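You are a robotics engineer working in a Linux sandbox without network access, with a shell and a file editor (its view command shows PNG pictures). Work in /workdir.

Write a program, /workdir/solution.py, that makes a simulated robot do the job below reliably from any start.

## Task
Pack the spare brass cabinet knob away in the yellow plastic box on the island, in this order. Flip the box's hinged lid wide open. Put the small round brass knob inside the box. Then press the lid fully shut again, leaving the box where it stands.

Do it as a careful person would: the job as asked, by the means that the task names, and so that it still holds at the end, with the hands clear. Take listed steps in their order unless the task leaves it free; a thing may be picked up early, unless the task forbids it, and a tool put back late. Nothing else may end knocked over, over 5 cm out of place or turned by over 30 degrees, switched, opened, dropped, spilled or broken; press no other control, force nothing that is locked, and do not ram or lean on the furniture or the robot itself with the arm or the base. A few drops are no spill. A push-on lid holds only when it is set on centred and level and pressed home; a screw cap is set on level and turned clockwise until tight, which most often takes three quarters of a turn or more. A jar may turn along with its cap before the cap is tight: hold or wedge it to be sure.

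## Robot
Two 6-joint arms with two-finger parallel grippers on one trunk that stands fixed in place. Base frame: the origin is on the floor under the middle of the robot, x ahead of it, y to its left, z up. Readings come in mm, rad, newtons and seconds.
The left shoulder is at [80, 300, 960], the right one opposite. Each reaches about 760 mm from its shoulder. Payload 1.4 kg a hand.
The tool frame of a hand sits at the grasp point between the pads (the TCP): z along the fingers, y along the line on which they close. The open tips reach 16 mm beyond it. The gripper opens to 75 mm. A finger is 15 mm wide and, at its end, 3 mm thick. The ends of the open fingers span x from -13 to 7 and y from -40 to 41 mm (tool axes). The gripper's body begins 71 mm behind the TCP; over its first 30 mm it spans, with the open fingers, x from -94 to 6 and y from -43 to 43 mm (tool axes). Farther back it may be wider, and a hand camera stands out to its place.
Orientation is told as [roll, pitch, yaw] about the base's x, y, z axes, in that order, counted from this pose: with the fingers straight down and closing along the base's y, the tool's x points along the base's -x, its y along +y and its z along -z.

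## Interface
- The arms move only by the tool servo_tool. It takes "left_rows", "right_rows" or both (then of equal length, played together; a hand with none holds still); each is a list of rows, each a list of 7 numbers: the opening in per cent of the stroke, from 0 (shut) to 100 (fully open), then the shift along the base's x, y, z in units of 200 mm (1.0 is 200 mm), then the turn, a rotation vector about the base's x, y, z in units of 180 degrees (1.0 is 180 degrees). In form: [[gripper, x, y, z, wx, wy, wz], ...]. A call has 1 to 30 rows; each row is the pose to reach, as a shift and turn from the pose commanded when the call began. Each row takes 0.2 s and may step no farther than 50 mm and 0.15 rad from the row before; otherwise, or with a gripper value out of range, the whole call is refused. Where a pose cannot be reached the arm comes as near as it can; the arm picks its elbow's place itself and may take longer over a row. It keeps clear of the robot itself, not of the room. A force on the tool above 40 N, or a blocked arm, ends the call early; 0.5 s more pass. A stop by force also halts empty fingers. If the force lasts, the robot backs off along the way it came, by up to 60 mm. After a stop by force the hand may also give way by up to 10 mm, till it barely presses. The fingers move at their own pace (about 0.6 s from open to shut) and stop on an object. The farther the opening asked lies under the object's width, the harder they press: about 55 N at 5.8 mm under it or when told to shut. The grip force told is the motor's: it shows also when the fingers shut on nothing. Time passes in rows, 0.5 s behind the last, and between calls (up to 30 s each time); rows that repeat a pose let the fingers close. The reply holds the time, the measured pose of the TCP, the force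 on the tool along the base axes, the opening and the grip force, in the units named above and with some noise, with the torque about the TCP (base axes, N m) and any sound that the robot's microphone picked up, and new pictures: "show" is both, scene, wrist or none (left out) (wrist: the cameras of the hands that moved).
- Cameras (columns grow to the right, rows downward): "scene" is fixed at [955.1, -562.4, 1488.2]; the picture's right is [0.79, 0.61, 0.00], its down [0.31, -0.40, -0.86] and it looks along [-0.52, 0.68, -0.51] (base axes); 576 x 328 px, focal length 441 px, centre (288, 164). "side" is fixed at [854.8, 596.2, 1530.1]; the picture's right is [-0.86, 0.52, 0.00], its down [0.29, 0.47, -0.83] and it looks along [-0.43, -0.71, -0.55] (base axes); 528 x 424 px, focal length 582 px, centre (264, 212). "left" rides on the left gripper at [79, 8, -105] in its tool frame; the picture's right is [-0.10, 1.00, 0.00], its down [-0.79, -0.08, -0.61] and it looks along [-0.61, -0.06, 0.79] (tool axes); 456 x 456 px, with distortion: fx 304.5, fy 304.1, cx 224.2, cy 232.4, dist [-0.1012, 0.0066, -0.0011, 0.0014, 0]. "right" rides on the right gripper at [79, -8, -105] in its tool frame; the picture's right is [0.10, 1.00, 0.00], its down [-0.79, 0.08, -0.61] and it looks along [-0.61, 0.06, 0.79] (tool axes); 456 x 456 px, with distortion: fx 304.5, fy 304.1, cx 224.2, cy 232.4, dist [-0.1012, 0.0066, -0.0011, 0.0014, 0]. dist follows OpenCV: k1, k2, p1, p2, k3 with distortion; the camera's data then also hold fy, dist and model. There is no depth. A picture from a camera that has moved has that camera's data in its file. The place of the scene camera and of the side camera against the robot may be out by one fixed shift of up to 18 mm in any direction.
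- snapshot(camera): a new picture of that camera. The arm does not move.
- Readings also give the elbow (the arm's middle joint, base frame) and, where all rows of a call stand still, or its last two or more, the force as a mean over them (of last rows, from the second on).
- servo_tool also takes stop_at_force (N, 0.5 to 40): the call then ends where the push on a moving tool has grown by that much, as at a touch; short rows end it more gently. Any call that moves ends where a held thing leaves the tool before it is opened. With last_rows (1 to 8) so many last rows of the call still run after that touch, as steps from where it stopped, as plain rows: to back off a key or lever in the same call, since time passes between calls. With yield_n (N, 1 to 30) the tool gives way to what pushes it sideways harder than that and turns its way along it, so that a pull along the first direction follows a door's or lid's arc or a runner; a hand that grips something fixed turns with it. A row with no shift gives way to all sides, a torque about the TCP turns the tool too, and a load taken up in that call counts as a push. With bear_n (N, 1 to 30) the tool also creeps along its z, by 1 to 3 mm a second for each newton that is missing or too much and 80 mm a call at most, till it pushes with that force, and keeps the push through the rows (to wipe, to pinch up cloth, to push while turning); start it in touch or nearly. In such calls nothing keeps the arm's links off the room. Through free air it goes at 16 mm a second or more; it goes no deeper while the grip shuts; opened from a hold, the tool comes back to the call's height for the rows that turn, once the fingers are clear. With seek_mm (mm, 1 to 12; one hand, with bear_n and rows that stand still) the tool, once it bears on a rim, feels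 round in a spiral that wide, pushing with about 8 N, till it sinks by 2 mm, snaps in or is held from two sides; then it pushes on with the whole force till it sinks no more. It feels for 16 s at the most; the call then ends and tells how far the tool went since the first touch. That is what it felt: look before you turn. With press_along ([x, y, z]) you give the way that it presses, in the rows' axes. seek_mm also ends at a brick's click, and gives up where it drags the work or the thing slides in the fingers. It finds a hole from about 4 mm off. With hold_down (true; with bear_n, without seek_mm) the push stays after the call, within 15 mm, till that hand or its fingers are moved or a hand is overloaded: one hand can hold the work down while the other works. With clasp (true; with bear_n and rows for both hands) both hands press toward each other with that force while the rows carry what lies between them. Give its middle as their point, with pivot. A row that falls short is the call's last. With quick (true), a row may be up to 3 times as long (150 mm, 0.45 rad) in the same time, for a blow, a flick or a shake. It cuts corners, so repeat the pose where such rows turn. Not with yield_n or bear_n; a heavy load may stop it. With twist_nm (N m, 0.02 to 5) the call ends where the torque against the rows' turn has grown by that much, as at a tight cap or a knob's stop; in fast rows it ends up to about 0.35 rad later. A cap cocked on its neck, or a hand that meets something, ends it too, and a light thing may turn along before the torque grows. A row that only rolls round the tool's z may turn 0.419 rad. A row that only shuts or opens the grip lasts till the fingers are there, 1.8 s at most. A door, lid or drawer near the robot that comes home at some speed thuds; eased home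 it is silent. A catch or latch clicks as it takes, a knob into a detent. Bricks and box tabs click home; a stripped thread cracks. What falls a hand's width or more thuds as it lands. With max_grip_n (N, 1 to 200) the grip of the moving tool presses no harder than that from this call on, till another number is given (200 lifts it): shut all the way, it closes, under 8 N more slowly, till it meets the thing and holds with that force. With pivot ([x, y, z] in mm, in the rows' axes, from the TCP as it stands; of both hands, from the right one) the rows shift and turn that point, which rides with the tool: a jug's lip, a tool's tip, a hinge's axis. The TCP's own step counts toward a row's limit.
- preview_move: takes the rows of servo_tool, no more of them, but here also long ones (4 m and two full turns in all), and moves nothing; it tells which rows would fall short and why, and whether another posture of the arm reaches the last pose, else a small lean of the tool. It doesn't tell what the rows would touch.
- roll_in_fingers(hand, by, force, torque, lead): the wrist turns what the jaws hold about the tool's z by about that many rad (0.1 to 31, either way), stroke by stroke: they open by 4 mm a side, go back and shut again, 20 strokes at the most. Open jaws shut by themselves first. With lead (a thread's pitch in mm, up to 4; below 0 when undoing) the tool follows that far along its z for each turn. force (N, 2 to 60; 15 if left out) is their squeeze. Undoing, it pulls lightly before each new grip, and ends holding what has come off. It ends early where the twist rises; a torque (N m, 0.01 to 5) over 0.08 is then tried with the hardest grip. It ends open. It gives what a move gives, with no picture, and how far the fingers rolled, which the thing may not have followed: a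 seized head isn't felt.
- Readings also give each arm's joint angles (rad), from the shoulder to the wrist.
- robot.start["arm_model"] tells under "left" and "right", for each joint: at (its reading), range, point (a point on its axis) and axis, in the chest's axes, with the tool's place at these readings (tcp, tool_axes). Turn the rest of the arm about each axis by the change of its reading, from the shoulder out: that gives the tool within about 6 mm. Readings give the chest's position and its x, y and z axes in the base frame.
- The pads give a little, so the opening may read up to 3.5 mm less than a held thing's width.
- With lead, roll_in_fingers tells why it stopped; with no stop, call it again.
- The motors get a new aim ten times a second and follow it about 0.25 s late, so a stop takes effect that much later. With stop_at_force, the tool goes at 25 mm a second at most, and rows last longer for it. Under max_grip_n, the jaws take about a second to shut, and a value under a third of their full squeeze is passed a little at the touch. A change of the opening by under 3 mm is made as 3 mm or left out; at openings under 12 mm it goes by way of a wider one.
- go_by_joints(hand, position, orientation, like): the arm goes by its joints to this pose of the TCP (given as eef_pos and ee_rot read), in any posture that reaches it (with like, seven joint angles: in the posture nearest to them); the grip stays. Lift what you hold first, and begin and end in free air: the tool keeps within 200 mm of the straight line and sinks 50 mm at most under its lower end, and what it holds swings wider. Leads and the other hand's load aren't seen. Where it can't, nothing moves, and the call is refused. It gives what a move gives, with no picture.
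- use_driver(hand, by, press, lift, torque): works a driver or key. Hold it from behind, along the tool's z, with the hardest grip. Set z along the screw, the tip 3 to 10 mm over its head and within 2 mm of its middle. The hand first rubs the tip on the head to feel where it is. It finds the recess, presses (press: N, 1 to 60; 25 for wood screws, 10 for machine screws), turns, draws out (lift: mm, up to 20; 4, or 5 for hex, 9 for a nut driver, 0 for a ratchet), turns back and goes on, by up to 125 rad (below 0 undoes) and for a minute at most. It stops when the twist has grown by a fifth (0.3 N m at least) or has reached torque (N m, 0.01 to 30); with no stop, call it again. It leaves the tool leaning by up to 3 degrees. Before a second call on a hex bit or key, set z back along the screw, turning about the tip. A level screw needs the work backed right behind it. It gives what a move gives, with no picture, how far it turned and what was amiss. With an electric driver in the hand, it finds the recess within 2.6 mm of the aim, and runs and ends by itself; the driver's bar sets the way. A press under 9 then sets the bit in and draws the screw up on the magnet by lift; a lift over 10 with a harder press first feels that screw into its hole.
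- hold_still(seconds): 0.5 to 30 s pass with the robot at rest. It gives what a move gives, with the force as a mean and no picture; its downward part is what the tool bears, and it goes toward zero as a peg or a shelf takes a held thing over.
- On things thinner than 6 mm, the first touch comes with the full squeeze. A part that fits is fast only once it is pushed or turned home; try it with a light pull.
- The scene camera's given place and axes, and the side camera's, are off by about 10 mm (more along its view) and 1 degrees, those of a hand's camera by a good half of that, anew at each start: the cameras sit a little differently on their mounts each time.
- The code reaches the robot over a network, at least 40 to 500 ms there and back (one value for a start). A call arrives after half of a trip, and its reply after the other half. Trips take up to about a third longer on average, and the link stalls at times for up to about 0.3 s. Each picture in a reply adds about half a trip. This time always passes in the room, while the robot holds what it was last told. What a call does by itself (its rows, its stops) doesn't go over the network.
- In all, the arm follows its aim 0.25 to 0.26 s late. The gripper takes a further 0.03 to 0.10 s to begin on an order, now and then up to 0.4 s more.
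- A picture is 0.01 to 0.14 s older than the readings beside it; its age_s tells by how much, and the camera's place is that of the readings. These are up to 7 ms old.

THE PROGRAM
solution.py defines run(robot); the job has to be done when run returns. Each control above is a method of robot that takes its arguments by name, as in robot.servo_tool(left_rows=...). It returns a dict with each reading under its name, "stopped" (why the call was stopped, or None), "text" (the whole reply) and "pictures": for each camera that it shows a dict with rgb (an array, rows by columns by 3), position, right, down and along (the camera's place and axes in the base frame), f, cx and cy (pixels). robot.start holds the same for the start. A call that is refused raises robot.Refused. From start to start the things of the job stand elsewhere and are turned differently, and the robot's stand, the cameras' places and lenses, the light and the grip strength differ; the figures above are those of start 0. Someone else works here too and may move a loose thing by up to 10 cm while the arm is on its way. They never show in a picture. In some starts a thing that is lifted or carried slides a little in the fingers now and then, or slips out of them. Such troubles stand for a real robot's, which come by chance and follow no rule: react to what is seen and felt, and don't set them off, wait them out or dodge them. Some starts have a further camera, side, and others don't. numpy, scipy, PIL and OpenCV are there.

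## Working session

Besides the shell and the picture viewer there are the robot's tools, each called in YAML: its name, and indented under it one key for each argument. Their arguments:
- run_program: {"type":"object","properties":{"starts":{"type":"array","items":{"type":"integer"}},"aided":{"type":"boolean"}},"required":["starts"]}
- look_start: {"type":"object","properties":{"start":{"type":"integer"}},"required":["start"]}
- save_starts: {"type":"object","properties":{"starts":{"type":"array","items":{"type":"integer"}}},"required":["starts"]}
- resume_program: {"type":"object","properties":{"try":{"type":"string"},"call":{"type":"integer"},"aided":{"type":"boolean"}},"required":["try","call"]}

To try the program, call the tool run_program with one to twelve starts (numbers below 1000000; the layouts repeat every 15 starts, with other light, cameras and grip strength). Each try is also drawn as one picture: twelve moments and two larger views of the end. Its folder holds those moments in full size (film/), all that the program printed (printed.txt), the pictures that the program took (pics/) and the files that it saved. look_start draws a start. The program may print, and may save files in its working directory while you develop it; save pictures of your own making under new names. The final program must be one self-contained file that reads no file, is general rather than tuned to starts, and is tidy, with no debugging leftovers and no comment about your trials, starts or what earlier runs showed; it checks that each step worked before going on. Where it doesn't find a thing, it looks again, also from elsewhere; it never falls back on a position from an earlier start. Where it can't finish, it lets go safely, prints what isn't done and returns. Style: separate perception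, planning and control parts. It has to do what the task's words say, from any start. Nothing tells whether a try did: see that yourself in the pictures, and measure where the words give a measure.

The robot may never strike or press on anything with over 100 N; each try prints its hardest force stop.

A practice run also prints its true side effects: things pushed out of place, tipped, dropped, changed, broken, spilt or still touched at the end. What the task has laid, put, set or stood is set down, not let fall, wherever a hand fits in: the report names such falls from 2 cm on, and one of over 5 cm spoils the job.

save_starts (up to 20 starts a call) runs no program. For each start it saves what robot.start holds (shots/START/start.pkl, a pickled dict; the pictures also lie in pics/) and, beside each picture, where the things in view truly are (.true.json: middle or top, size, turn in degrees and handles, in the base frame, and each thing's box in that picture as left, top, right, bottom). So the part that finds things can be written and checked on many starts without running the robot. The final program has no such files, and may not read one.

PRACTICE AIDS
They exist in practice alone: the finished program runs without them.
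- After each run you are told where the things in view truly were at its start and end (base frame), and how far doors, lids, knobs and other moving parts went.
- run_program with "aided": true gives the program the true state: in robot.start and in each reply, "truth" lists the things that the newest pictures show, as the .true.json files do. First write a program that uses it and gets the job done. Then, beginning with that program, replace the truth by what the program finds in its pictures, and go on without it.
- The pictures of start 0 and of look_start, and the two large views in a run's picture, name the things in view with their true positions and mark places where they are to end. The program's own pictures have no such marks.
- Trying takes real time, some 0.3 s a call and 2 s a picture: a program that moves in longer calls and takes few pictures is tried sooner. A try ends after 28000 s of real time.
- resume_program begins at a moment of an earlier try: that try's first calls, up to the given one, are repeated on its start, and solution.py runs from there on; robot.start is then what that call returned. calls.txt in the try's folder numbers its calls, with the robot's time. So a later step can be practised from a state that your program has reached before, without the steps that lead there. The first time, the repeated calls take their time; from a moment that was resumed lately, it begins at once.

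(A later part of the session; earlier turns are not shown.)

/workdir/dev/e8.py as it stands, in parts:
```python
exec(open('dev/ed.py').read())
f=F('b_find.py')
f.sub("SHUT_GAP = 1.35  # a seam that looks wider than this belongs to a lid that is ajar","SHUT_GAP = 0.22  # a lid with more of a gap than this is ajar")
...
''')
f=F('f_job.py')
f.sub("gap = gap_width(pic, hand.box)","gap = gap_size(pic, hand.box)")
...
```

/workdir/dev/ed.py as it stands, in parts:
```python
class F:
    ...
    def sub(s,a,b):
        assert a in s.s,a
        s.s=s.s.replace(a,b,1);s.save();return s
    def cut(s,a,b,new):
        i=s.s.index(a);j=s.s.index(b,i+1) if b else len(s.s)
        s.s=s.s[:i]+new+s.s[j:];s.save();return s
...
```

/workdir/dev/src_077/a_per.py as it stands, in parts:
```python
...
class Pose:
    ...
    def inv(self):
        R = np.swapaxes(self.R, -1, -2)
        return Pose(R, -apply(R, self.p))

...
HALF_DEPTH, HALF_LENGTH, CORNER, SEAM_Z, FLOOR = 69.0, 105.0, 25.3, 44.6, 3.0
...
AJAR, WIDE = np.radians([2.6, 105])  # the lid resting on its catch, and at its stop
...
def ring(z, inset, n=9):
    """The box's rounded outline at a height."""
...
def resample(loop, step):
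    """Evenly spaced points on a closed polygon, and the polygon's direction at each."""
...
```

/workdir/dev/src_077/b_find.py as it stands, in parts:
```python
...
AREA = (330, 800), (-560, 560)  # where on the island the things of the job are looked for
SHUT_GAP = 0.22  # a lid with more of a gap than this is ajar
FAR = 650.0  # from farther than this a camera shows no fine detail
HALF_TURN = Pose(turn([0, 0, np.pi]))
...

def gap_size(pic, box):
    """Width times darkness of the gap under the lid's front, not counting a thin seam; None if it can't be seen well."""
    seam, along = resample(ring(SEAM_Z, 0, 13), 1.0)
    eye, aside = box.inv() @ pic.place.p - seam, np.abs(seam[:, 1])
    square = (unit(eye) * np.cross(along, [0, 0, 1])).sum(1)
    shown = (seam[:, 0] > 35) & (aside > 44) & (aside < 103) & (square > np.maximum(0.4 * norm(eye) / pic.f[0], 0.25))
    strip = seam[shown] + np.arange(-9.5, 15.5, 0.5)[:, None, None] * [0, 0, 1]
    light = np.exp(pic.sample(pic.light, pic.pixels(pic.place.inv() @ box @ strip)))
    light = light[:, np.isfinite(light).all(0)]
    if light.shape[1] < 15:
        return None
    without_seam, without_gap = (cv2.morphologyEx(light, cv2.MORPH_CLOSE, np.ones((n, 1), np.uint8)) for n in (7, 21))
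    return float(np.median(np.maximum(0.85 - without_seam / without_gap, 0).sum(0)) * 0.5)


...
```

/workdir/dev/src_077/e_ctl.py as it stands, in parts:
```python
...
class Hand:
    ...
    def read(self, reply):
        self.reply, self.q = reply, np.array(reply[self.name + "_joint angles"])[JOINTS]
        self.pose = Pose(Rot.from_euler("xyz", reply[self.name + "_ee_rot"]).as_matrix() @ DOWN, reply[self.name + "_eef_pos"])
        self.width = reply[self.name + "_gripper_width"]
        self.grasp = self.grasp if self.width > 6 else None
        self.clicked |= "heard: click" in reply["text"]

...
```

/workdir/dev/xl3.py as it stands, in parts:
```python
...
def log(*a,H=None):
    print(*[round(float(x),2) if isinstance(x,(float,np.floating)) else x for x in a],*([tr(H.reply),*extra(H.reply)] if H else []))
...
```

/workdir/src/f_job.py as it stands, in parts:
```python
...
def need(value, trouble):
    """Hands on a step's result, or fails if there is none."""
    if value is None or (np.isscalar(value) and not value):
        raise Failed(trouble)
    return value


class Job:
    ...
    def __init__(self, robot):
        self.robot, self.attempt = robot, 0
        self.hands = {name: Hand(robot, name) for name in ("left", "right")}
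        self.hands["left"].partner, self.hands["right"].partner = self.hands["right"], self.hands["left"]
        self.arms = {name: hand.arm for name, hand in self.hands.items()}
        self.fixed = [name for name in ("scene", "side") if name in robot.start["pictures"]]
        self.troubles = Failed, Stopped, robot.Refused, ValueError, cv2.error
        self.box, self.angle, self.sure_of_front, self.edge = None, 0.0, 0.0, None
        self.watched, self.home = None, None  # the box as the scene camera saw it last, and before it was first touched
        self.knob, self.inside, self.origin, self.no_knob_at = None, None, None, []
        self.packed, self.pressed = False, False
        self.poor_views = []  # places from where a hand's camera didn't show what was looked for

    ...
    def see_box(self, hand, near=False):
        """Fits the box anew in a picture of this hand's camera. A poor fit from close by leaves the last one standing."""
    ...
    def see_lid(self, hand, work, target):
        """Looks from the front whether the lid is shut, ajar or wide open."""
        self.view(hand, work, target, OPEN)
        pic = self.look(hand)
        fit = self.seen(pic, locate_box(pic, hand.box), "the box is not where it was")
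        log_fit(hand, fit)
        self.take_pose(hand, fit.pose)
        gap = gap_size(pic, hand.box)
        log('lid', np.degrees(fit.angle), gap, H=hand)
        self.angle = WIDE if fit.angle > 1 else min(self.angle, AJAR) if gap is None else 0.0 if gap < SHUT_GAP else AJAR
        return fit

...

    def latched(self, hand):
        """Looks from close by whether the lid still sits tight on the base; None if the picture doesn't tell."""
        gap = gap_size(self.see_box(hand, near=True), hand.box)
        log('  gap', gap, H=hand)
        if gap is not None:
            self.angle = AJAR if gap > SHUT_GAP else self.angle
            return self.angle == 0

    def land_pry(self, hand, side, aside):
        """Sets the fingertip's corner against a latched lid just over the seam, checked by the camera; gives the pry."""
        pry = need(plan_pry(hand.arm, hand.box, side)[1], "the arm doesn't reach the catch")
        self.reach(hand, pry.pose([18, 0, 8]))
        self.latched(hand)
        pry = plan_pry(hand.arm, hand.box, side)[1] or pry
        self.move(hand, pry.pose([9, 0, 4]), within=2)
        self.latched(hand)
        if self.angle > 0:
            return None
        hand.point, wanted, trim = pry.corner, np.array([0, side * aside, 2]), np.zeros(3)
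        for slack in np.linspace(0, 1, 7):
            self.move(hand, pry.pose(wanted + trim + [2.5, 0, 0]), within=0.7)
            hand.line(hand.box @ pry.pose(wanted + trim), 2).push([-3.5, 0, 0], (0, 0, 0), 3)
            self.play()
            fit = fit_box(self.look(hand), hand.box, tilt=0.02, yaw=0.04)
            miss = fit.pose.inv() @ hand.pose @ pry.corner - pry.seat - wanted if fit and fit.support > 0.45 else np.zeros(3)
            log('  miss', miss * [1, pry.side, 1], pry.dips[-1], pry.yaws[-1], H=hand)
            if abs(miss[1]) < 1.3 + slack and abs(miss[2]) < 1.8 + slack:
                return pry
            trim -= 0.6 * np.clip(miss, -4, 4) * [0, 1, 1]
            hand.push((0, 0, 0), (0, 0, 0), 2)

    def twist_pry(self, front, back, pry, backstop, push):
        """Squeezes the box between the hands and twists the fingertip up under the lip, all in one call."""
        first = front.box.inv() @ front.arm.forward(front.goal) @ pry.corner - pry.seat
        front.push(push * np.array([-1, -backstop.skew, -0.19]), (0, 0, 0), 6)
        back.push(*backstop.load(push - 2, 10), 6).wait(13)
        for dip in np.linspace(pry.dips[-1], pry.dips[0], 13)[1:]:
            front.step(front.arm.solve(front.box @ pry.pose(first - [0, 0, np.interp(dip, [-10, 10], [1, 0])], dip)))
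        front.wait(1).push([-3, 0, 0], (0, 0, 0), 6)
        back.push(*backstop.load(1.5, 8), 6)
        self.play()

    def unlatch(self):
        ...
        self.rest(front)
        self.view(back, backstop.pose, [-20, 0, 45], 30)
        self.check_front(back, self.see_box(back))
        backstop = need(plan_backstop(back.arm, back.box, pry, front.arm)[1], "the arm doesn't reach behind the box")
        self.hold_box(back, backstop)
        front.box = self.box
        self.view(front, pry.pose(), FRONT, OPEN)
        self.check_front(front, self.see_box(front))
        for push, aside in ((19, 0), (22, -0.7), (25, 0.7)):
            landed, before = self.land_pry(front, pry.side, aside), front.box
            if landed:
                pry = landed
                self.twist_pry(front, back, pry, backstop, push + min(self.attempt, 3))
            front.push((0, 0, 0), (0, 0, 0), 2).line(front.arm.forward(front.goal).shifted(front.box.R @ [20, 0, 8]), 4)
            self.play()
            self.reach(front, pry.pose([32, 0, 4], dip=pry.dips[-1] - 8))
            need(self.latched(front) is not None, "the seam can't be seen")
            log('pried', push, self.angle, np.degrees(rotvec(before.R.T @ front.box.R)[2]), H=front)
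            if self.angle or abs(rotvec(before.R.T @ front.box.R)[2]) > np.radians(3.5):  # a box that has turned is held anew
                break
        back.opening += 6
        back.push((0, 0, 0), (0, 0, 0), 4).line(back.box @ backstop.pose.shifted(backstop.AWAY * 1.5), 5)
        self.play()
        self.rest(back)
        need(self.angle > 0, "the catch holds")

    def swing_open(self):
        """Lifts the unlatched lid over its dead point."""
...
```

```bash
cat /tmp/bash_jobs.1000/da0a90576241/stdout /tmp/bash_jobs.1000/da0a90576241/stderr
```

```text
0.04537856055185257
shut [3.49 3.13 3.02 2.78 2.68 2.6  2.56 2.56 2.54 2.49 2.46 2.4  2.39 2.37 2.3  2.25 2.21 2.21 2.17 2.16]
ajar [-2.55  0.18  0.21  0.23  0.31  0.31  0.35  0.35  0.36  0.36  0.37  0.37  0.43  0.43  0.45  0.45  0.46  0.46  0.47  0.47]
069_start14/pics/223_left.png 0.0 1.41 [101.     0.56 101.     0.52   1.91 106.     0.57]
078_start129/pics/100_left.png 0.0 0.4 [197.     0.93 197.     0.94   0.89 205.     0.97]
078_start129/pics/066_right.png 0.0 0.41 [127.     0.92  98.     0.91   1.3  126.     0.93]
078_start129/pics/055_left.png 0.0 0.66 [148.     0.93 133.     0.9    0.85 146.     0.94]
077_start100/pics/053_left.png 0.05 0.61 [178.     0.89 189.     0.91   1.33 200.     0.96]
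078_start129/pics/085_right.png 0.4 0.69 [174.     0.84 135.     0.77   1.3  175.     0.85]
078_start129/pics/095_left.png 0.45 0.68 [165.     0.93 153.     0.94   1.3  164.     0.93]
077_start100/pics/050_left.png 0.47 0.58 [146.     0.62 145.     0.63   0.23 144.     0.66]
076_start100/pics/123_right.png 0.5 0.65 [114.     0.6   87.     0.56   1.2   91.     0.59]
078_start129/pics/082_right.png 0.53 0.67 [193.     0.82 164.     0.8    0.18 168.     0.82]
077_start115/pics/059_left.png 0.68 0.5 [136.     0.65 135.     0.64   1.3  134.     0.63]
076_start100/pics/056_right.png 0.71 2.47 [164.     0.91 149.     0.81   1.3  147.     0.88]

063_start19/pics/062_left.png 0.0 0.0 [154.     0.91 123.     0.82   3.49 137.     0.93]
065_start41/pics/362_left.png 0.0 0.0 [188.     0.87 138.     0.9    3.13 149.     0.89]
065_start42/pics/028_right.png 0.0 0.0 [147.     0.78 113.     0.75   3.02 120.     0.75]
064_start19/pics/066_left.png 0.0 0.0 [154.     0.85 121.     0.8    2.78 134.     0.85]
077_start121/pics/029_right.png 0.0 0.0 [207.     0.91 148.     0.9    2.68 149.     0.9 ]
063_start20/pics/073_right.png 0.0 0.0 [173.     0.95 152.     0.91   2.6  164.     0.94]
077_start100/pics/035_right.png 0.0 0.0 [191.     0.95 165.     0.91   2.56 165.     0.93]
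063_start28/pics/021_left.png 0.0 0.0 [204.     0.98 150.     0.88   2.56 163.     0.92]
065_start41/pics/312_left.png 0.0 0.0 [133.     0.8  110.     0.73   2.54 108.     0.72]
064_start19/pics/342_left.png 0.0 0.0 [175.     0.96 139.     0.94   2.49 148.     0.96]
064_start19/pics/234_left.png 0.0 0.0 [159.     0.92 131.     0.9    2.46 137.     0.92]
064_start19/pics/073_left.png 0.0 0.0 [127.     0.87 102.     0.86   2.4  113.     0.88]

078_start127/pics/066_left.png 0.0 0.66 [180.     0.92 146.     0.91   1.38 143.     0.9 ]
071_start37/pics/066_left.png 0.0 0.44 [167.     0.89 136.     0.86   1.09 131.     0.86]
074_start82/pics/102_left.png 0.03 0.35 [184.     0.95 130.     0.86   1.75 132.     0.87]
072_start37/pics/061_left.png 0.0 0.29 [159.     0.85 133.     0.86   0.86 131.     0.84]
066_start52/pics/087_left.png 0.0 0.21 [165.     0.81 134.     0.83   1.64 132.     0.82]
059_start18/pics/015_left.png 0.0 0.21 [197.     0.89 141.     0.78   1.3  190.     0.88]
064_start30/pics/097_left.png 0.0 0.14 [178.     0.87 150.     0.82   0.39 159.     0.86]
066_start52/pics/072_left.png 0.0 0.14 [166.     0.82 133.     0.82   1.48 131.     0.81]

real	11m17.610s
user	21m0.808s
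sys	1m0.298s
```

```bash
cd /workdir; grep -n "SHUT_GAP\|gap_size\|attempt" src/*.py dev/xl3.py; cat > /tmp/e2.py <<'E'
exec(open('dev/ed.py').read())
f=F('b_find.py')
f.sub('''SHUT_GAP = 0.22  # a lid with more of a gap than this is ajar
''','')
f.sub('''def gap_size(pic, box):
    """Width times darkness of the gap under the lid's front, not counting a thin seam; None if it can't be seen well."""
    seam, along = resample(ring(SEAM_Z, 0, 13), 1.0)
    eye, aside = box.inv() @ pic.place.p - seam, np.abs(seam[:, 1])
''','''def lid_gap(pic, box):
    """The lid's angle by the gap under its front: AJAR, or 0 if there is only a thin seam; None if the picture doesn't tell."""
    seam, along = resample(ring(SEAM_Z, 0, 13), 1.0)
    eye = box.inv() @ pic.place.p - seam
''')
f.sub("(seam[:, 0] > 35) & (aside > 44) & (aside < 103) & (square","(seam[:, 0] > 35) & (np.abs(seam[:, 1]) > 44) & (square")
f.sub('''    return float(np.median(np.maximum(0.85 - without_seam / without_gap, 0).sum(0)) * 0.5)
''','''    gaps = 0.5 * np.maximum(0.85 - without_seam / without_gap, 0).sum(0)  # width times darkness, along the front
    log('  gaps', *np.percentile(gaps, [50, 85]))
    return AJAR if np.median(gaps) > 0.22 else 0.0 if np.percentile(gaps, 85) < 0.45 else None
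''')
f=F('f_job.py')
f.sub("gap = gap_size(pic, hand.box)","gap = lid_gap(pic, hand.box)")
f.sub("if gap is None else 0.0 if gap < SHUT_GAP else AJAR","if gap is None else gap")
f.sub("gap = gap_size(self.see_box(hand, near=True), hand.box)","gap = lid_gap(self.see_box(hand, near=True), hand.box)")
f.sub("self.angle = AJAR if gap > SHUT_GAP else self.angle","self.angle = max(self.angle, gap)")
f.sub('''        self.packed, self.pressed = False, False
''','''        self.packed, self.pressed, self.twists = False, False, 0
''')
f.sub('''        for push, aside in ((19, 0), (22, -0.7), (25, 0.7)):
''','''        for aside in (0, -0.7, 0.7):
''')
f.sub('''                self.twist_pry(front, back, pry, backstop, push + min(self.attempt, 3))
''','''                self.twist_pry(front, back, pry, backstop)
''')
f.sub('''    def twist_pry(self, front, back, pry, backstop, push):
        """Squeezes the box between the hands and twists the fingertip up under the lip, all in one call."""
''','''    def twist_pry(self, front, back, pry, backstop):
        """Squeezes the box between the hands, harder each time, and twists the fingertip up under the lip, all in one call."""
        push, self.twists = min(20 + 3.5 * self.twists, 28), self.twists + 1
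''')
f.sub("log('pried', push, self.angle","log('pried', self.twists, self.angle")
f.sub('''        need(self.angle > 0, "the catch holds")
''','''        need(self.angle > 0, "the catch holds")
        self.twists -= 1
''')
E
python3 /tmp/e2.py; grep -n "def unlatch" -A36 src/f_job.py
```

```text
src/b_find.py:5:SHUT_GAP = 0.22  # a lid with more of a gap than this is ajar
src/b_find.py:102:def gap_size(pic, box):
src/f_job.py:25:        self.robot, self.attempt = robot, 0
src/f_job.py:99:        hand, way = ways[self.attempt // 2 % len(need(ways or None, "no arm reaches the lid"))]
src/f_job.py:191:        if plausible(fit) or not (near and (self.attempt > 2 or (fit and fit.support > 0.3))):
src/f_job.py:207:        gap = gap_size(pic, hand.box)
src/f_job.py:209:        self.angle = WIDE if fit.angle > 1 else min(self.angle, AJAR) if gap is None else 0.0 if gap < SHUT_GAP else AJAR
src/f_job.py:318:        if now < (0.2 if self.attempt < 2 else 0.5):
src/f_job.py:336:        if not self.attempt:
src/f_job.py:357:        gap = gap_size(self.see_box(hand, near=True), hand.box)
src/f_job.py:360:            self.angle = AJAR if gap > SHUT_GAP else self.angle
src/f_job.py:401:        _, name, pry, backstop = ways[self.attempt // 2 % len(ways)]
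src/f_job.py:417:                self.twist_pry(front, back, pry, backstop, push + min(self.attempt, 3))
src/f_job.py:451:        if self.attempt and self.angle == 0:
src/f_job.py:453:        if self.is_shut() if self.attempt else self.angle == 0:
src/f_job.py:568:            self.ready_knob(awkward=self.attempt > 3)
src/f_job.py:573:        _, name, picking, _ = worse if self.attempt in (3, 7) and worse[0] > 0.5 else better
src/f_job.py:574:        if self.inside is not None and (not name or self.attempt > 7):
src/f_job.py:576:        if self.inside is None and (not name or self.attempt == 4):
src/f_job.py:642:        for self.attempt in range(ATTEMPTS):
src/f_job.py:644:                if self.attempt and self.box:
398:    def unlatch(self):
399-        """One hand holds the box from behind while the other pries the lid off its catch."""
400-        ways = need(plan_unlatching(self.arms, self.box) or None, "the arms don't reach the catch")
401-        ways = [way for way in ways if way[0] > ways[0][0] - 1]
402-        _, name, pry, backstop = ways[self.attempt // 2 % len(ways)]
403-        log('unlatch', name, pry.side, pry.tilts[3], pry.yaws[3], backstop.opening)
404-        front = self.hands[name]
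405-        back = front.partner
406-        self.rest(front)
407-        self.view(back, backstop.pose, [-20, 0, 45], 30)
408-        self.check_front(back, self.see_box(back))
409-        backstop = need(plan_backstop(back.arm, back.box, pry, front.arm)[1], "the arm doesn't reach behind the box")
410-        self.hold_box(back, backstop)
411-        front.box = self.box
412-        self.view(front, pry.pose(), FRONT, OPEN)
413-        self.check_front(front, self.see_box(front))
414-        for aside in (0, -0.7, 0.7):
415-            landed, before = self.land_pry(front, pry.side, aside), front.box
416-            if landed:
417-                pry = landed
418-                self.twist_pry(front, back, pry, backstop)
419-            front.push((0, 0, 0), (0, 0, 0), 2).line(front.arm.forward(front.goal).shifted(front.box.R @ [20, 0, 8]), 4)
420-            self.play()
421-            self.reach(front, pry.pose([32, 0, 4], dip=pry.dips[-1] - 8))
422-            need(self.latched(front) is not None, "the seam can't be seen")
423-            log('pried', self.twists, self.angle, np.degrees(rotvec(before.R.T @ front.box.R)[2]), H=front)
424-            if self.angle or abs(rotvec(before.R.T @ front.box.R)[2]) > np.radians(3.5):  # a box that has turned is held anew
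425-                break
426-        back.opening += 6
427-        back.push((0, 0, 0), (0, 0, 0), 4).line(back.box @ backstop.pose.shifted(backstop.AWAY * 1.5), 5)
428-        self.play()
429-        self.rest(back)
430-        need(self.angle > 0, "the catch holds")
431-        self.twists -= 1
432-
433-    def swing_open(self):
434-        """Lifts the unlatched lid over its dead point."""
```

```bash
cd /workdir; cat > /tmp/e3.py <<'E'
exec(open('dev/ed.py').read())
f=F('f_job.py')
f.sub('''        self.twists -= 1
''','')
f.cut("    def latched(self, hand):","    def land_pry",'''    def see_seam(self, hand):
        """Looks from close by whether the lid has come off its catch, and tells whether that is now known."""
        gap = lid_gap(self.see_box(hand, near=True), hand.box)
        log('  gap', gap, H=hand)
        self.angle = max(self.angle, gap or 0.0)
        return self.angle > 0 or gap is not None

''')
f.sub("self.latched(hand)","self.see_seam(hand)").sub("self.latched(hand)","self.see_seam(hand)")
f.sub("need(self.latched(front) is not None,","need(self.see_seam(front),")
E
python3 /tmp/e3.py; grep -n "latched(" src/*.py dev/xl3.py; sh dev/mk.sh full; python3 -c "import ast;ast.parse(open('solution.py').read())"
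```

```text
(no output)
```

run_program:
  starts: [126,129,81,100,128,52,96,94]
  aided: true

```text
start 126: the program ran to its end; ended at 636 s after 351 calls; force stops 1, the hardest at 40 N; side effects: none; picture: runs/079_start126/film.png
truly, at the start (base frame, mm): lunch box lid middle [514.0, 68.0, 957.0], turned to -0.0 degrees (shut 0.0, open 105.0); brass cabinet knob middle [486.0, -128.0, 903.0], turned 54.0 degrees; lunch box middle [515.0, 65.0, 911.0], turned -163.0 degrees; shelf edge with loose banding middle [710.0, 300.0, 899.0], turned 90.0 degrees; undrilled drawer front middle [740.0, -370.0, 899.0], turned 88.0 degrees
truly, at the end (base frame, mm): lunch box lid middle [513.0, 66.0, 957.0], turned to -0.0 degrees (shut 0.0, open 105.0); brass cabinet knob middle [513.0, 62.0, 907.0], turned -12.0 degrees; lunch box middle [514.0, 63.0, 912.0], turned -168.0 degrees; shelf edge with loose banding middle [710.0, 300.0, 899.0], turned 90.0 degrees; undrilled drawer front middle [740.0, -370.0, 899.0], turned 88.0 degrees
truly, parts that move: lunch box lid turns from 0 (shut) to 105 (open) degrees: -0 at the start, -0 to 105 on the way, -0 at the end
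pried 1 0.0 6.97  |box -8,6,1 7d lid -0.0
open_lid: the catch holds
  failed  |box -9,6,1 7d lid -0.0
pried 1 0.0 -4.43  |box -4,7,1 2d lid -0.0
open_lid: the catch holds
  failed  |box -5,7,1 1d lid -0.0
pried 1 0.0 -5.72  |box 1,8,1 -5d lid -0.0
open_lid: the catch holds
  failed  |box 0,8,1 -6d lid -0.0
open_lid: the seam can't be seen
  failed  |box -9,37,1 -16d lid 2.6
shut_lid: stopped in row 8 (left hand): the force on the tool passed its limit at 40 N (the readings are from after the stop); the commanded pose is n
  failed  |box -9,32,1 -16d lid -0.0 heard: click
REALIGN left True [-9.   1.1 -6.8]
REALIGN right True [ 1.2 -0.2  0.5]
slid [-31.4  -8.    0. ] 16.22 [(2.7, array([68., 52., 36.])), (2.7, array([-68.,  52.,  36.]))]  |box -1,-2,1 -5d lid -0.0
Done: the knob is in the box and the lid is latched.

start 129: the program ran to its end; ended at 300 s after 113 calls; force stops 0; side effects: none; picture: runs/079_start129/film.png
truly, at the start (base frame, mm): lunch box lid middle [529.0, 27.0, 957.0], turned to -0.0 degrees (shut 0.0, open 105.0); brass cabinet knob middle [437.0, -201.0, 903.0], turned 1.0 degrees; lunch box middle [531.0, 29.0, 911.0], turned -53.0 degrees
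truly, at the end (base frame, mm): lunch box lid middle [532.0, 30.0, 957.0], turned to -0.0 degrees (shut 0.0, open 105.0); brass cabinet knob middle [543.0, 26.0, 907.0], turned 9.0 degrees; lunch box middle [534.0, 32.0, 912.0], turned -53.0 degrees; shelf edge with loose banding middle [760.0, 350.0, 899.0], turned 90.0 degrees
truly, parts that move: lunch box lid turns from 0 (shut) to 105 (open) degrees: -0 at the start, -0 to 105 on the way, -0 at the end
pried 1 0.05 0.11  |box -1,0,1 0d lid 2.5
Done: the knob is in the box and the lid is latched.

start 81: the program ran to its end; ended at 377 s after 181 calls; force stops 0; side effects: none; picture: runs/079_start81/film.png
truly, at the start (base frame, mm): lunch box lid middle [514.0, 68.0, 957.0], turned to -0.0 degrees (shut 0.0, open 105.0); brass cabinet knob middle [486.0, -128.0, 903.0], turned 54.0 degrees; lunch box middle [515.0, 65.0, 911.0], turned -163.0 degrees; shelf edge with loose banding middle [710.0, 300.0, 899.0], turned 90.0 degrees; undrilled drawer front middle [740.0, -370.0, 899.0], turned 88.0 degrees
truly, at the end (base frame, mm): lunch box lid middle [507.0, 70.0, 957.0], turned to -0.0 degrees (shut 0.0, open 105.0); brass cabinet knob middle [507.0, 64.0, 907.0], turned -25.0 degrees; lunch box middle [507.0, 67.0, 912.0], turned -166.0 degrees; shelf edge with loose banding middle [710.0, 300.0, 899.0], turned 90.0 degrees; undrilled drawer front middle [740.0, -370.0, 899.0], turned 88.0 degrees
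truly, parts that move: lunch box lid turns from 0 (shut) to 105 (open) degrees: -0 at the start, -0 to 105 on the way, -0 at the end
pried 1 0.0 8.67  |box -10,6,1 9d lid -0.0
open_lid: the catch holds
  failed  |box -10,6,1 8d lid -0.0
open_lid: the box is not where it was
  failed  |box -36,40,1 0d lid 4.3
slid [-46.7 -22.3   0. ] 1.48 [(2.7, array([68., 52., 36.])), (2.7, array([-68.,  52.,  36.]))]  |box -8,2,1 -3d lid -0.0
Done: the knob is in the box and the lid is latched.

start 100: the program ran to its end; ended at 318 s after 131 calls; force stops 0; side effects: none; picture: runs/079_start100/film.png
truly, at the start (base frame, mm): lunch box lid middle [518.0, 81.0, 957.0], turned to -0.0 degrees (shut 0.0, open 105.0); brass cabinet knob middle [486.0, -77.0, 903.0], turned -112.0 degrees; lunch box middle [520.0, 82.0, 911.0], turned -65.0 degrees; shelf edge with loose banding middle [710.0, 350.0, 899.0], turned 90.0 degrees; undrilled drawer front middle [740.0, -320.0, 899.0], turned 88.0 degrees
truly, at the end (base frame, mm): lunch box lid middle [517.0, 81.0, 957.0], turned to -0.0 degrees (shut 0.0, open 105.0); brass cabinet knob middle [519.0, 82.0, 907.0], turned -54.0 degrees; lunch box middle [519.0, 82.0, 912.0], turned -65.0 degrees; shelf edge with loose banding middle [710.0, 350.0, 899.0], turned 90.0 degrees; undrilled drawer front middle [740.0, -320.0, 899.0], turned 88.0 degrees
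truly, parts that move: lunch box lid turns from 0 (shut) to 105 (open) degrees: -0 at the start, -0 to 105 on the way, -0 at the end
pried 1 0.05 0.04  |box -3,-1,1 0d lid 2.4
pack_knob: stopped in row 5 (left hand): the held thing left the tool; the commanded pose is now the measured one
  failed  |box -1,0,1 0d lid 105.0
REALIGN left True [-3.6 -0.7 -0.8]
REALIGN right True [-0.5  0.2  1.8]
Done: the knob is in the box and the lid is latched.

start 128: the program ran to its end; ended at 231 s after 96 calls; force stops 0; side effects: none; picture: runs/079_start128/film.png
truly, at the start (base frame, mm): lunch box lid middle [455.0, -11.0, 957.0], turned to -0.0 degrees (shut 0.0, open 105.0); brass cabinet knob middle [513.0, -233.0, 903.0], turned 25.0 degrees; lunch box middle [454.0, -8.0, 911.0], turned 21.0 degrees; shelf edge with loose banding middle [710.0, 350.0, 899.0], turned 90.0 degrees; undrilled drawer front middle [740.0, -320.0, 899.0], turned 88.0 degrees
truly, at the end (base frame, mm): lunch box lid middle [455.0, -8.0, 957.0], turned to -0.0 degrees (shut 0.0, open 105.0); brass cabinet knob middle [450.0, -7.0, 907.0], turned 52.0 degrees; lunch box middle [454.0, -6.0, 912.0], turned 21.0 degrees; shelf edge with loose banding middle [710.0, 350.0, 899.0], turned 90.0 degrees; undrilled drawer front middle [740.0, -320.0, 899.0], turned 88.0 degrees
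truly, parts that move: lunch box lid turns from 0 (shut) to 105 (open) degrees: -0 at the start, -0 to 105 on the way, -0 at the end
pried 1 0.05 -0.66  |box 1,-3,1 0d lid 2.5
Done: the knob is in the box and the lid is latched.

start 52: the program ran to its end; ended at 341 s after 170 calls; force stops 1, the hardest at 40 N; side effects: none; picture: runs/079_start52/film.png
truly, at the start (base frame, mm): lunch box lid middle [620.0, 90.0, 957.0], turned to -0.0 degrees (shut 0.0, open 105.0); brass cabinet knob middle [512.0, -326.0, 903.0], turned -98.0 degrees; lunch box middle [622.0, 88.0, 911.0], turned -129.0 degrees; shelf edge with loose banding middle [810.0, 250.0, 899.0], turned 90.0 degrees
truly, at the end (base frame, mm): lunch box lid middle [623.0, 86.0, 957.0], turned to -0.0 degrees (shut 0.0, open 105.0); brass cabinet knob middle [663.0, 128.0, 907.0], turned -26.0 degrees; lunch box middle [625.0, 84.0, 912.0], turned -128.0 degrees
truly, parts that move: lunch box lid turns from 0 (shut) to 105 (open) degrees: -0 at the start, -0 to 105 on the way, -0 at the end
relay 0.94 1.61 right
ready_knob: stopped in row 9 (right hand): the held thing left the tool; the commanded pose is now the measured one
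  failed  |box 0,0,0 0d lid -0.0
REALIGN right True [-1.3 -1.2 -3.1]
REALIGN left True [-0.2  0.5  0.1]
relay 0.94 1.64 right
pried 1 0.05 0.06  |box -1,0,1 1d lid 2.5
shut_lid: stopped in row 10 (left hand): the force on the tool passed its limit at 40 N (the readings are from after the stop); the commanded pose is 
  failed  |box 4,-4,1 1d lid -0.0 heard: click
REALIGN left True [-6.7  3.8 -6.4]
REALIGN right True [ 0.5  0.3 -0. ]
Done: the knob is in the box and the lid is latched.

start 96: the program ran to its end; ended at 767 s after 368 calls; force stops 1, the hardest at 40 N; side effects: none; picture: runs/079_start96/film.png
truly, at the start (base frame, mm): lunch box lid middle [514.0, 68.0, 957.0], turned to -0.0 degrees (shut 0.0, open 105.0); brass cabinet knob middle [486.0, -128.0, 903.0], turned 54.0 degrees; lunch box middle [515.0, 65.0, 911.0], turned -163.0 degrees; shelf edge with loose banding middle [710.0, 300.0, 899.0], turned 90.0 degrees; undrilled drawer front middle [740.0, -370.0, 899.0], turned 88.0 degrees
truly, at the end (base frame, mm): lunch box lid middle [515.0, 62.0, 957.0], turned to -0.0 degrees (shut 0.0, open 105.0); brass cabinet knob middle [495.0, 50.0, 907.0], turned -7.0 degrees; lunch box middle [516.0, 60.0, 912.0], turned -170.0 degrees; shelf edge with loose banding middle [710.0, 300.0, 899.0], turned 90.0 degrees; undrilled drawer front middle [740.0, -370.0, 899.0], turned 88.0 degrees
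truly, parts that move: lunch box lid turns from 0 (shut) to 105 (open) degrees: -0 at the start, -0 to 105 on the way, -0 at the end
pried 0 0.0 -5.31  |box 5,1,1 -5d lid -0.0
open_lid: the catch holds
  failed  |box 5,2,1 -6d lid -0.0
open_lid: stopped in row 19 (left hand): the force on the tool passed its limit at 40 N (the readings are from after the stop); the commanded pose is 
  failed  |box 8,10,1 -13d lid 4.9
REALIGN left True [-3.1 -1.2  6.7]
REALIGN right True [ 0.1  1.1 -3.8]
pack_knob: the arm doesn't reach the knob
  failed  |box 3,7,1 -9d lid 105.0
relay -inf -inf None
pack_knob: the knob can't be taken while the lid is open
  failed  |box 3,7,1 -9d lid -0.0
relay -inf 1.84 right
pack_knob: stopped in row 6 (right hand): the held thing left the tool; the commanded pose is now the measured one
  failed  |box 3,7,1 -9d lid -0.0
REALIGN right True [-3.6 -1.4 -3.6]
REALIGN left True [-0.2 -1.7  1.3]
relay -inf 1.74 left
pried 2 0.05 -5.5  |box 1,15,1 -15d lid 2.4
slid [-14.2   2.5   0. ] 14.64 [(2.7, array([68., 52., 36.])), (2.7, array([-68.,  52.,  36.]))]  |box 1,-5,1 -7d lid -0.0
Done: the knob is in the box and the lid is latched.

start 94: the program ran to its end; ended at 664 s after 312 calls; force stops 0; side effects: brass cabinet knob was let fall 4 cm into its place; picture: runs/079_start94/film.png
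truly, at the start (base frame, mm): lunch box lid middle [440.0, -27.0, 957.0], turned to -0.0 degrees (shut 0.0, open 105.0); brass cabinet knob middle [570.0, -206.0, 903.0], turned 2.0 degrees; lunch box middle [440.0, -30.0, 911.0], turned 170.0 degrees; shelf edge with loose banding middle [710.0, 350.0, 899.0], turned 90.0 degrees; undrilled drawer front middle [740.0, -320.0, 899.0], turned 88.0 degrees
truly, at the end (base frame, mm): lunch box lid middle [413.0, -143.0, 1000.0], turned to 105.0 degrees (shut 0.0, open 105.0); brass cabinet knob middle [618.0, -85.0, 903.0], turned -73.0 degrees; lunch box middle [438.0, -34.0, 912.0], turned 167.0 degrees; shelf edge with loose banding middle [710.0, 350.0, 899.0], turned 90.0 degrees; undrilled drawer front middle [740.0, -320.0, 899.0], turned 88.0 degrees
truly, parts that move: lunch box lid turns from 0 (shut) to 105 (open) degrees: -0 at the start, -0 to 105 on the way, 105 at the end; right pull hole mark slides from 0 (shut) to 18 (open) mm: 0 at the start, 0 to 0 on the way, 0 at the end
pried 0 0.0 -3.77  |box 3,-4,1 -5d lid -0.0
open_lid: the catch holds
  failed  |box 3,-4,1 -5d lid -0.0
pried 1 0.05 1.48  |box 0,3,1 -3d lid 2.5
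pack_knob: the knob has moved
  failed  |box -2,-4,1 -3d lid 105.0
pack_knob: the knob is not where it was
  failed  |box -2,-4,1 -3d lid 105.0
pack_knob: stopped in row 6 (right hand): the held thing left the tool; the commanded pose is now the measured one
  failed  |box -2,-4,1 -3d lid 105.0
REALIGN right True [-1.  -0.8 -0.6]
REALIGN left True [ 1.8 -0.7 -1. ]
pack_knob: the knob is not where it was
  failed  |box -2,-4,1 -3d lid 105.0
pack_knob: the knob is not to be seen
  failed  |box -2,-4,1 -3d lid 105.0
pack_knob: the knob is not where it was
  failed  |box -2,-4,1 -3d lid 105.0
pack_knob: the knob is not where it was
  failed  |box -2,-4,1 -3d lid 105.0
pack_knob: the knob is not where it was
  failed  |box -2,-4,1 -3d lid 105.0
pack_knob: the knob is not where it was
  failed  |box -2,-4,1 -3d lid 105.0
pack_knob: the knob is not where it was
  failed  |box -2,-4,1 -3d lid 105.0
Not done: putting the knob in, shutting the lid, leaving the box in its place
```

```bash
cd /workdir; sed -n 10,75p runs/079_start126/log.txt | cut -c1-120; echo; sed -n 10,50p runs/079_start96/log.txt| cut -c1-120;  echo; sed -n 10,50p runs/079_start81/log.txt| cut -c1-120
```

```text
  closer [ 481.4 -130.3  890. ] [ 481.4 -130.3  890. ] True
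== ready_knob 25.2
unlatch left 1 57.0 13.0 44.0
pinned [ 2.2 -0.7 -4.3]  |box 0,1,1 0d lid -0.0
  gaps 0.0 0.0
  gap 0.0  |box 0,1,1 0d lid -0.0
  gaps 0.0 0.0
  gap 0.0  |box 0,1,1 0d lid -0.0
  miss [-0.   1.7 -1.6] 21.0 13.0  |box 0,1,1 0d lid -0.0
  miss [ 1.   0.7 -1.4] 21.0 13.0  |box 1,1,1 -1d lid 0.0
  gaps 0.0 0.0
  gap 0.0  |box -8,6,1 7d lid -0.0
pried 1 0.0 6.97  |box -8,6,1 7d lid -0.0
open_lid: the catch holds
  failed  |box -9,6,1 7d lid -0.0
box [5.6 9.4] -1.06 0.98 92 2.0 0.0
box [ 3.1 -7.6] -0.05 0.96 107 2.0 0.0
  ease 0.95
plan_opening left 2.16
  gaps 0.0 0.0
lid 0.0 0.0  |box -9,6,1 7d lid -0.0
unlatch left 1 57.0 13.0 44.0
pinned [ 1.5 -1.  -5.4]  |box -9,7,1 6d lid -0.0
  gaps 0.0 0.0
  gap 0.0  |box -9,7,1 6d lid -0.0
  gaps 0.0 0.0
  gap 0.0  |box -9,7,1 6d lid -0.0
  miss [-0.   1.8 -1.4] 21.0 13.0  |box -8,7,1 6d lid -0.0
  miss [-0.   1.7 -1.5] 21.0 13.0  |box -8,7,1 6d lid -0.0
  miss [-0.1  2.2 -1.1] 21.0 13.0  |box -8,7,1 5d lid -0.0
  miss [-0.2  2.9 -0.7] 21.0 13.0  |box -7,7,1 5d lid -0.0
  miss [-0.2  3.1 -0.4] 21.0 13.0  |box -6,7,1 3d lid -0.0
  miss [-0.3  2.7 -0.7] 21.0 13.0  |box -5,7,1 3d lid -0.0
  miss [-0.3  3.6  0.2] 21.0 13.0  |box -4,7,1 2d lid -0.0
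  gaps 0.0 0.0
  gap 0.0  |box -4,7,1 2d lid -0.0
pried 1 0.0 -4.43  |box -4,7,1 2d lid -0.0
open_lid: the catch holds
  failed  |box -5,7,1 1d lid -0.0
box [5.2 8.3] -0.09 0.96 89 2.0 0.0
box [ 1.7 -8.3] 0.03 0.96 108 2.0 0.0
  ease 0.99
plan_opening left 2.12
  gaps 0.0 0.0
lid 0.0 0.0  |box -5,7,1 1d lid -0.0
unlatch left 1 57.0 13.0 36.0
pinned [ 0.6 -1.5 -4.2]  |box -5,9,1 1d lid -0.0
  gaps 0.0 0.0
  gap 0.0  |box -5,9,1 1d lid -0.0
  gaps 0.0 0.0
  gap 0.0  |box -5,9,1 1d lid -0.0
  miss [-0.   1.6 -1.6] 21.0 13.0  |box -5,9,1 1d lid -0.0
  miss [-0.2  2.7 -0.9] 21.0 13.0  |box -4,9,1 -1d lid -0.0
  miss [-0.3  2.8 -0.9] 21.0 13.0  |box -3,9,1 -1d lid -0.0
  miss [-0.2  2.3 -0.8] 21.0 13.0  |box -3,9,1 -2d lid -0.0
  miss [-0.3  3.3 -0.2] 21.0 13.0  |box -1,8,1 -3d lid -0.0
  miss [-0.2  2.8 -0.3] 21.0 13.0  |box -1,9,1 -4d lid -0.0
  miss [-0.3  3.4  0.2] 21.0 13.0  |box 1,8,1 -5d lid -0.0
  gaps 0.0 0.0
  gap 0.0  |box 1,8,1 -5d lid -0.0
pried 1 0.0 -5.72  |box 1,8,1 -5d lid -0.0
open_lid: the catch holds
  failed  |box 0,8,1 -6d lid -0.0
box [5.8 8.6] -0.17 0.98 90 2.0 0.0
box [ 2.  -7.8] 0.11 0.93 111 2.0 0.0
  ease 0.99

  closer [ 486.4 -132.2  890. ] [ 486.4 -132.2  890. ] True
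== ready_knob 20.7
unlatch left 1 57.0 13.0 36.0
pinned [ 1.8 -0.5 -4.2]  |box 0,1,1 0d lid -0.0
  gaps 0.0 0.0
  gap 0.0  |box 0,2,1 0d lid -0.0
  gaps 0.0 0.0
  gap 0.0  |box 0,2,1 0d lid -0.0
  miss [ 0.3  0.5 -2.9] 21.0 13.0  |box 0,2,1 0d lid -0.0
  miss [ 0.8  1.7 -1.7] 21.0 13.0  |box 0,2,1 0d lid -0.0
  miss [ 0.5  1.8 -1.9] 21.0 13.0  |box 0,2,1 -1d lid -0.0
  miss [ 0.4  3.7 -0.6] 21.0 13.0  |box 2,2,1 -3d lid 0.0
  miss [-0.   3.7 -0.8] 21.0 13.0  |box 2,2,1 -3d lid -0.0
  miss [-0.2  3.6 -0.7] 21.0 13.0  |box 4,1,1 -5d lid -0.0
  miss [-0.9  3.9  5.9] 21.0 13.0  |box 5,1,1 -5d lid -0.0
  gaps 0.0 0.0
  gap 0.0  |box 5,1,1 -5d lid -0.0
pried 0 0.0 -5.31  |box 5,1,1 -5d lid -0.0
open_lid: the catch holds
  failed  |box 5,2,1 -6d lid -0.0
box [ -4.2 -17.1] 1.93 0.75 49 2.0 0.0
box [ 1.2 -9.2] 0.9 0.9 99 2.0 0.0
  ease 1.0
plan_opening left 2.01
  gaps 0.0 0.0
lid 0.0 0.0  |box 5,2,1 -6d lid -0.0
unlatch left 1 57.0 13.0 44.0
pinned [ 0.3 -0.5 -2.8]  |box 4,4,1 -6d lid -0.0
  gaps 0.0 0.0
  gap 0.0  |box 4,4,1 -6d lid -0.0
  gaps 0.0 0.0
  gap 0.0  |box 4,4,1 -6d lid -0.0
  miss [ 0.3  0.3 -3.1] 21.0 13.0  |box 5,4,1 -6d lid -0.0
  miss [-0.5  4.5  0.7] 21.0 13.0  |box 7,3,1 -9d lid -0.0
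  miss [-0.5  4.3  1.2] 21.0 13.0  |box 8,2,1 -9d lid -0.0
  miss [-0.   3.1 -2.2] 21.0 13.0  |box 8,2,1 -9d lid -0.0
  miss [-0.   3.  -0.4] 21.0 13.0  |box 10,2,1 -11d lid 0.0
  miss [-0.7  4.   3.1] 21.0 13.0  |box 10,2,1 -11d lid -0.0
  miss [-0.   2.1 -1.2] 21.0 13.0  |box 10,2,1 -11d lid -0.0
open_lid: stopped in row 19 (left hand): the force on the tool passed its limit at 40 N (the readings are from after the
  failed  |box 8,10,1 -13d lid 4.9

== ready_knob 15.8
unlatch left 1 57.0 13.0 44.0
pinned [ 1.1 -0.5 -4.4]  |box 0,0,1 0d lid -0.0
  gaps 0.0 0.0
  gap 0.0  |box 0,0,1 0d lid -0.0
  gaps 0.0 0.0
  gap 0.0  |box 0,0,1 0d lid -0.0
  miss [ 0.2  2.2 -1. ] 21.0 13.0  |box 0,0,1 0d lid -0.0
  miss [ 0.3  0.5 -1.8] 21.0 13.0  |box 0,0,1 0d lid -0.0
  gaps 0.0 0.0
  gap 0.0  |box -10,6,1 9d lid -0.0
pried 1 0.0 8.67  |box -10,6,1 9d lid -0.0
open_lid: the catch holds
  failed  |box -10,6,1 8d lid -0.0
box [5.7 4.8] -0.87 0.9 75 2.0 0.0
box [  0.7 -13.6] -0.24 0.97 139 2.0 0.0
  ease 0.97
plan_opening left 2.2
  gaps 0.0 0.0
lid 0.0 0.0  |box -10,6,1 8d lid -0.0
unlatch left 1 57.0 13.0 36.0
pinned [ 0.7 -0.4 -4.6]  |box -10,8,1 8d lid -0.0
  gaps 0.0 0.0
  gap 0.0  |box -11,8,1 8d lid -0.0
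  gaps 0.0 0.0
  gap 0.0  |box -11,8,1 8d lid -0.0
  miss [ 0.4  1.3 -1. ] 21.0 13.0  |box -10,8,1 8d lid -0.0
  miss [ 0.3  1.5 -1. ] 21.0 13.0  |box -10,8,1 8d lid -0.0
  miss [ 0.3  1.9 -0.8] 21.0 13.0  |box -9,8,1 7d lid -0.0
  miss [ 0.3  1.1 -1.1] 21.0 13.0  |box -9,8,1 7d lid -0.0
  fit l 0.19 35 [ -3.2  -1.  -17.6] [-1.5 -0.2 -3.2] 0.0
open_lid: the box is not where it was
  failed  |box -36,40,1 0d lid 4.3
box [2.6 7.9] 0.11 0.83 75 2.0 0.0
box [-2.6 -8.7] -0.93 0.96 173 2.0 0.0
  ease 1.03
plan_opening left 2.2
  gaps 3.4 3.52
lid 0.0 0.05  |box -36,40,1 0d lid 2.6
plan_opening left 2.2
  gaps 3.39 3.53
```

```bash
cd /workdir; sed -n 8,150p runs/079_start94/log.txt| cut -c1-140; grep -n "knob" runs/079_start94/trace.txt | sed 's/cmd-pose.*|/|/'
```

```text
== ready_box 17.2
  peaks [(0.45, array([ 572., -204.,  890.])), (0.11, array([ 342., -330.,  890.]))]
  closer [ 573.1 -202.6  890. ] [ 573.1 -202.6  890. ] True
== ready_knob 26.4
unlatch left 1 57.0 13.0 44.0
pinned [ 2.6 -0.3 -2.1]  |box 0,0,1 -1d lid -0.0
  gaps 0.0 0.0
  gap 0.0  |box 0,0,1 -1d lid -0.0
  gaps 0.0 0.0
  gap 0.0  |box 0,0,1 -1d lid -0.0
  miss [ 0.2  0.6 -2.1] 21.0 13.0  |box 0,0,1 -1d lid -0.0
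  miss [ 0.   2.2 -1.1] 21.0 13.0  |box 0,0,1 -1d lid -0.0
  miss [ 0.3  2.3 -0.7] 21.0 13.0  |box 2,-2,1 -3d lid 0.0
  miss [ 0.   2.8 -0.5] 21.0 13.0  |box 2,-3,1 -3d lid -0.0
  miss [ 0.1  2.6 -0.5] 21.0 13.0  |box 2,-3,1 -4d lid -0.0
  miss [1.1 3.  0.5] 21.0 13.0  |box 3,-4,1 -5d lid -0.0
  miss [ 0.1  2.4 -0.2] 21.0 13.0  |box 3,-4,1 -5d lid 0.0
  gaps 0.0 0.0
  gap 0.0  |box 3,-4,1 -5d lid -0.0
pried 0 0.0 -3.77  |box 3,-4,1 -5d lid -0.0
open_lid: the catch holds
  failed  |box 3,-4,1 -5d lid -0.0
box [ -7.9 -12.2] 1.05 1.0 80 2.0 0.0
box [  1.  -12.7] -0.17 0.92 122 2.0 0.0
  ease 1.15
plan_opening left 1.94
  gaps 0.0 0.01
lid 0.0 0.0  |box 3,-4,1 -5d lid -0.0
unlatch left 1 57.0 13.0 44.0
pinned [ 2.2 -1.  -1.4]  |box 3,-4,1 -5d lid -0.0
  gaps 0.0 0.0
  gap 0.0  |box 3,-4,1 -5d lid -0.0
  gaps 0.0 0.0
  gap 0.0  |box 3,-3,1 -5d lid -0.0
  miss [ 0.2  0.9 -1.5] 21.0 14.5  |box 3,-4,1 -6d lid -0.0
  gaps 3.84 3.98
  gap 0.05  |box 0,3,1 -3d lid 2.5
pried 1 0.05 1.48  |box 0,3,1 -3d lid 2.5
plan_opening left 1.94
  gaps 2.95 3.16
lid 0.0 0.05  |box 0,3,1 -3d lid 2.6
  lifted  |box -2,-3,1 -3d lid 9.9
  swung  |box -2,-4,1 -3d lid 105.0
  gaps 0.0 0.0
lid 103.63 0.0  |box -2,-4,1 -3d lid 105.0
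== open_lid 211.4
  closer [ 567.2 -193.5  890. ] [ 567.2 -193.5  890. ] True
pack right 2.89
pack_knob: the knob has moved
  failed  |box -2,-4,1 -3d lid 105.0
box [-11.5  -8.2] 0.79 1.0 93 2.0 1.83
box [  2.5 -12.7] -0.98 0.93 106 2.0 1.83
  closer [ 630.8 -112.7  875. ] None True
pack right 2.37
pack_knob: the knob is not where it was
  failed  |box -2,-4,1 -3d lid 105.0
box [-11.5  -8.6] 0.71 0.98 91 2.0 1.83
box [  2.5 -12.1] -0.69 0.93 106 2.0 1.83
  peaks [(0.45, array([ 624., -140.,  890.])), (0.11, array([ 336., -352.,  890.]))]
  closer [ 624. -140.  890.] None True
pack right 2.62
  at knob [-4.1 -4.2 28.5]  |box -2,-4,1 -3d lid 105.0
  at knob [ 0.8  1.4 18.2]  |box -2,-4,1 -3d lid 105.0
  at knob [-0.5  2.9 -3.4]  |box -2,-4,1 -3d lid 105.0
  at knob [1.7 2.  2.3]  |box -2,-4,1 -3d lid 105.0
  grip 16.2  |box -2,-4,1 -3d lid 105.0
pack_knob: stopped in row 6 (right hand): the held thing left the tool; the commanded pose is now the measured one
  failed  |box -2,-4,1 -3d lid 105.0
REALIGN right True [-1.  -0.8 -0.6]
REALIGN left True [ 1.8 -0.7 -1. ]
box [-11.3  -8.7] 0.85 1.0 93 2.0 1.83
box [  2.5 -12. ] -0.39 0.93 106 2.0 1.83
  peaks [(0.45, array([ 624., -100.,  890.])), (0.11, array([ 338., -358.,  890.]))]
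  closer [ 624. -100.  890.] None True
pack right 2.48
pack_knob: the knob is not where it was
  failed  |box -2,-4,1 -3d lid 105.0
box [-11.4  -8.6] 0.74 0.99 92 2.0 1.83
box [  3.1 -12.8] -1.02 0.94 106 2.0 1.83
  peaks [(0.45, array([ 624., -104.,  890.])), (0.1, array([ 336., -346.,  890.]))]
  peaks [(0.41, array([ 620., -102.,  890.])), (0.1, array([344.,  24., 890.]))]
  inside 0.06 [ 38.  -96.1   3. ]
  peaks [(0.25, array([ 388., -116.,  890.])), (0.12, array([ 694., -106.,  890.]))]
  peaks [(0.11, array([ 330., -288.,  890.])), (0.11, array([ 334., -122.,  890.]))]
  peaks [(0.12, array([ 330., -184.,  890.])), (0.11, array([ 330., -108.,  890.]))]
  peaks [(0.61, array([570., -18., 890.])), (0.53, array([474.,  28., 890.]))]
  peaks [(0.53, array([ 336., -126.,  890.])), (0.3, array([ 626., -104.,  890.]))]
  peaks [(0.44, array([ 332., -116.,  890.])), (0.34, array([ 630., -112.,  890.]))]
pack_knob: the knob is not to be seen
  failed  |box -2,-4,1 -3d lid 105.0
box [-11.4  -8.5] 0.82 1.0 93 2.0 1.83
box [  2.7 -12.6] -0.9 0.95 107 2.0 1.83
  peaks [(0.45, array([ 622., -102.,  890.])), (0.11, array([ 334., -368.,  890.]))]
  closer [ 622. -102.  890.] None True
pack right 2.54
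pack_knob: the knob is not where it was
  failed  |box -2,-4,1 -3d lid 105.0
box [-11.4  -8.9] 0.84 1.0 93 2.0 1.83
box [  2.7 -13. ] -0.59 0.94 108 2.0 1.83
  peaks [(0.45, array([ 622., -102.,  890.])), (0.1, array([ 336., -362.,  890.]))]
  closer [ 622. -102.  890.] None True
pack right 2.55
pack_knob: the knob is not where it was
  failed  |box -2,-4,1 -3d lid 105.0
box [-11.5  -8.9] 0.8 1.0 93 2.0 1.83
box [  2.6 -13.7] -0.67 0.93 107 2.0 1.83
  peaks [(0.45, array([ 622., -102.,  890.])), (0.1, array([ 338., -344.,  890.]))]
  closer [ 622. -102.  890.] None True
pack right 2.55
pack_knob: the knob is not where it was
  failed  |box -2,-4,1 -3d lid 105.0
box [-11.4  -9. ] 0.82 1.0 93 2.0 1.83
box [  2.8 -12.8] -0.6 0.96 109 2.0 1.83
  peaks [(0.44, array([ 624., -102.,  890.])), (0.11, array([ 336., -342.,  890.]))]
  closer [ 624. -102.  890.] None True
pack right 2.49
pack_knob: the knob is not where it was
  failed  |box -2,-4,1 -3d lid 105.0
box [-11.4  -8.9] 0.77 1.0 93 2.0 1.83
box [  2.6 -12.8] -0.72 0.94 106 2.0 1.83
  peaks [(0.46, array([ 622., -102.,  890.])), (0.11, array([ 336., -366.,  890.]))]
  closer [ 622. -102.  890.] None True
pack right 2.54
pack_knob: the knob is not where it was
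  failed  |box -2,-4,1 -3d lid 105.0
Not done: putting the knob in, shutting the lid, leaving the box in its place
1:2.2 l n8 |box 0,0,0 0d knob 570,-206,903 t0 lid -0.0
96:238.1 r n6 |box -2,-4,1 -3d knob 620,-124,903 t0 lid 105.0
127:338.4 r n6 |box -2,-4,1 -3d knob 618,-85,903 t0 lid 105.0
```

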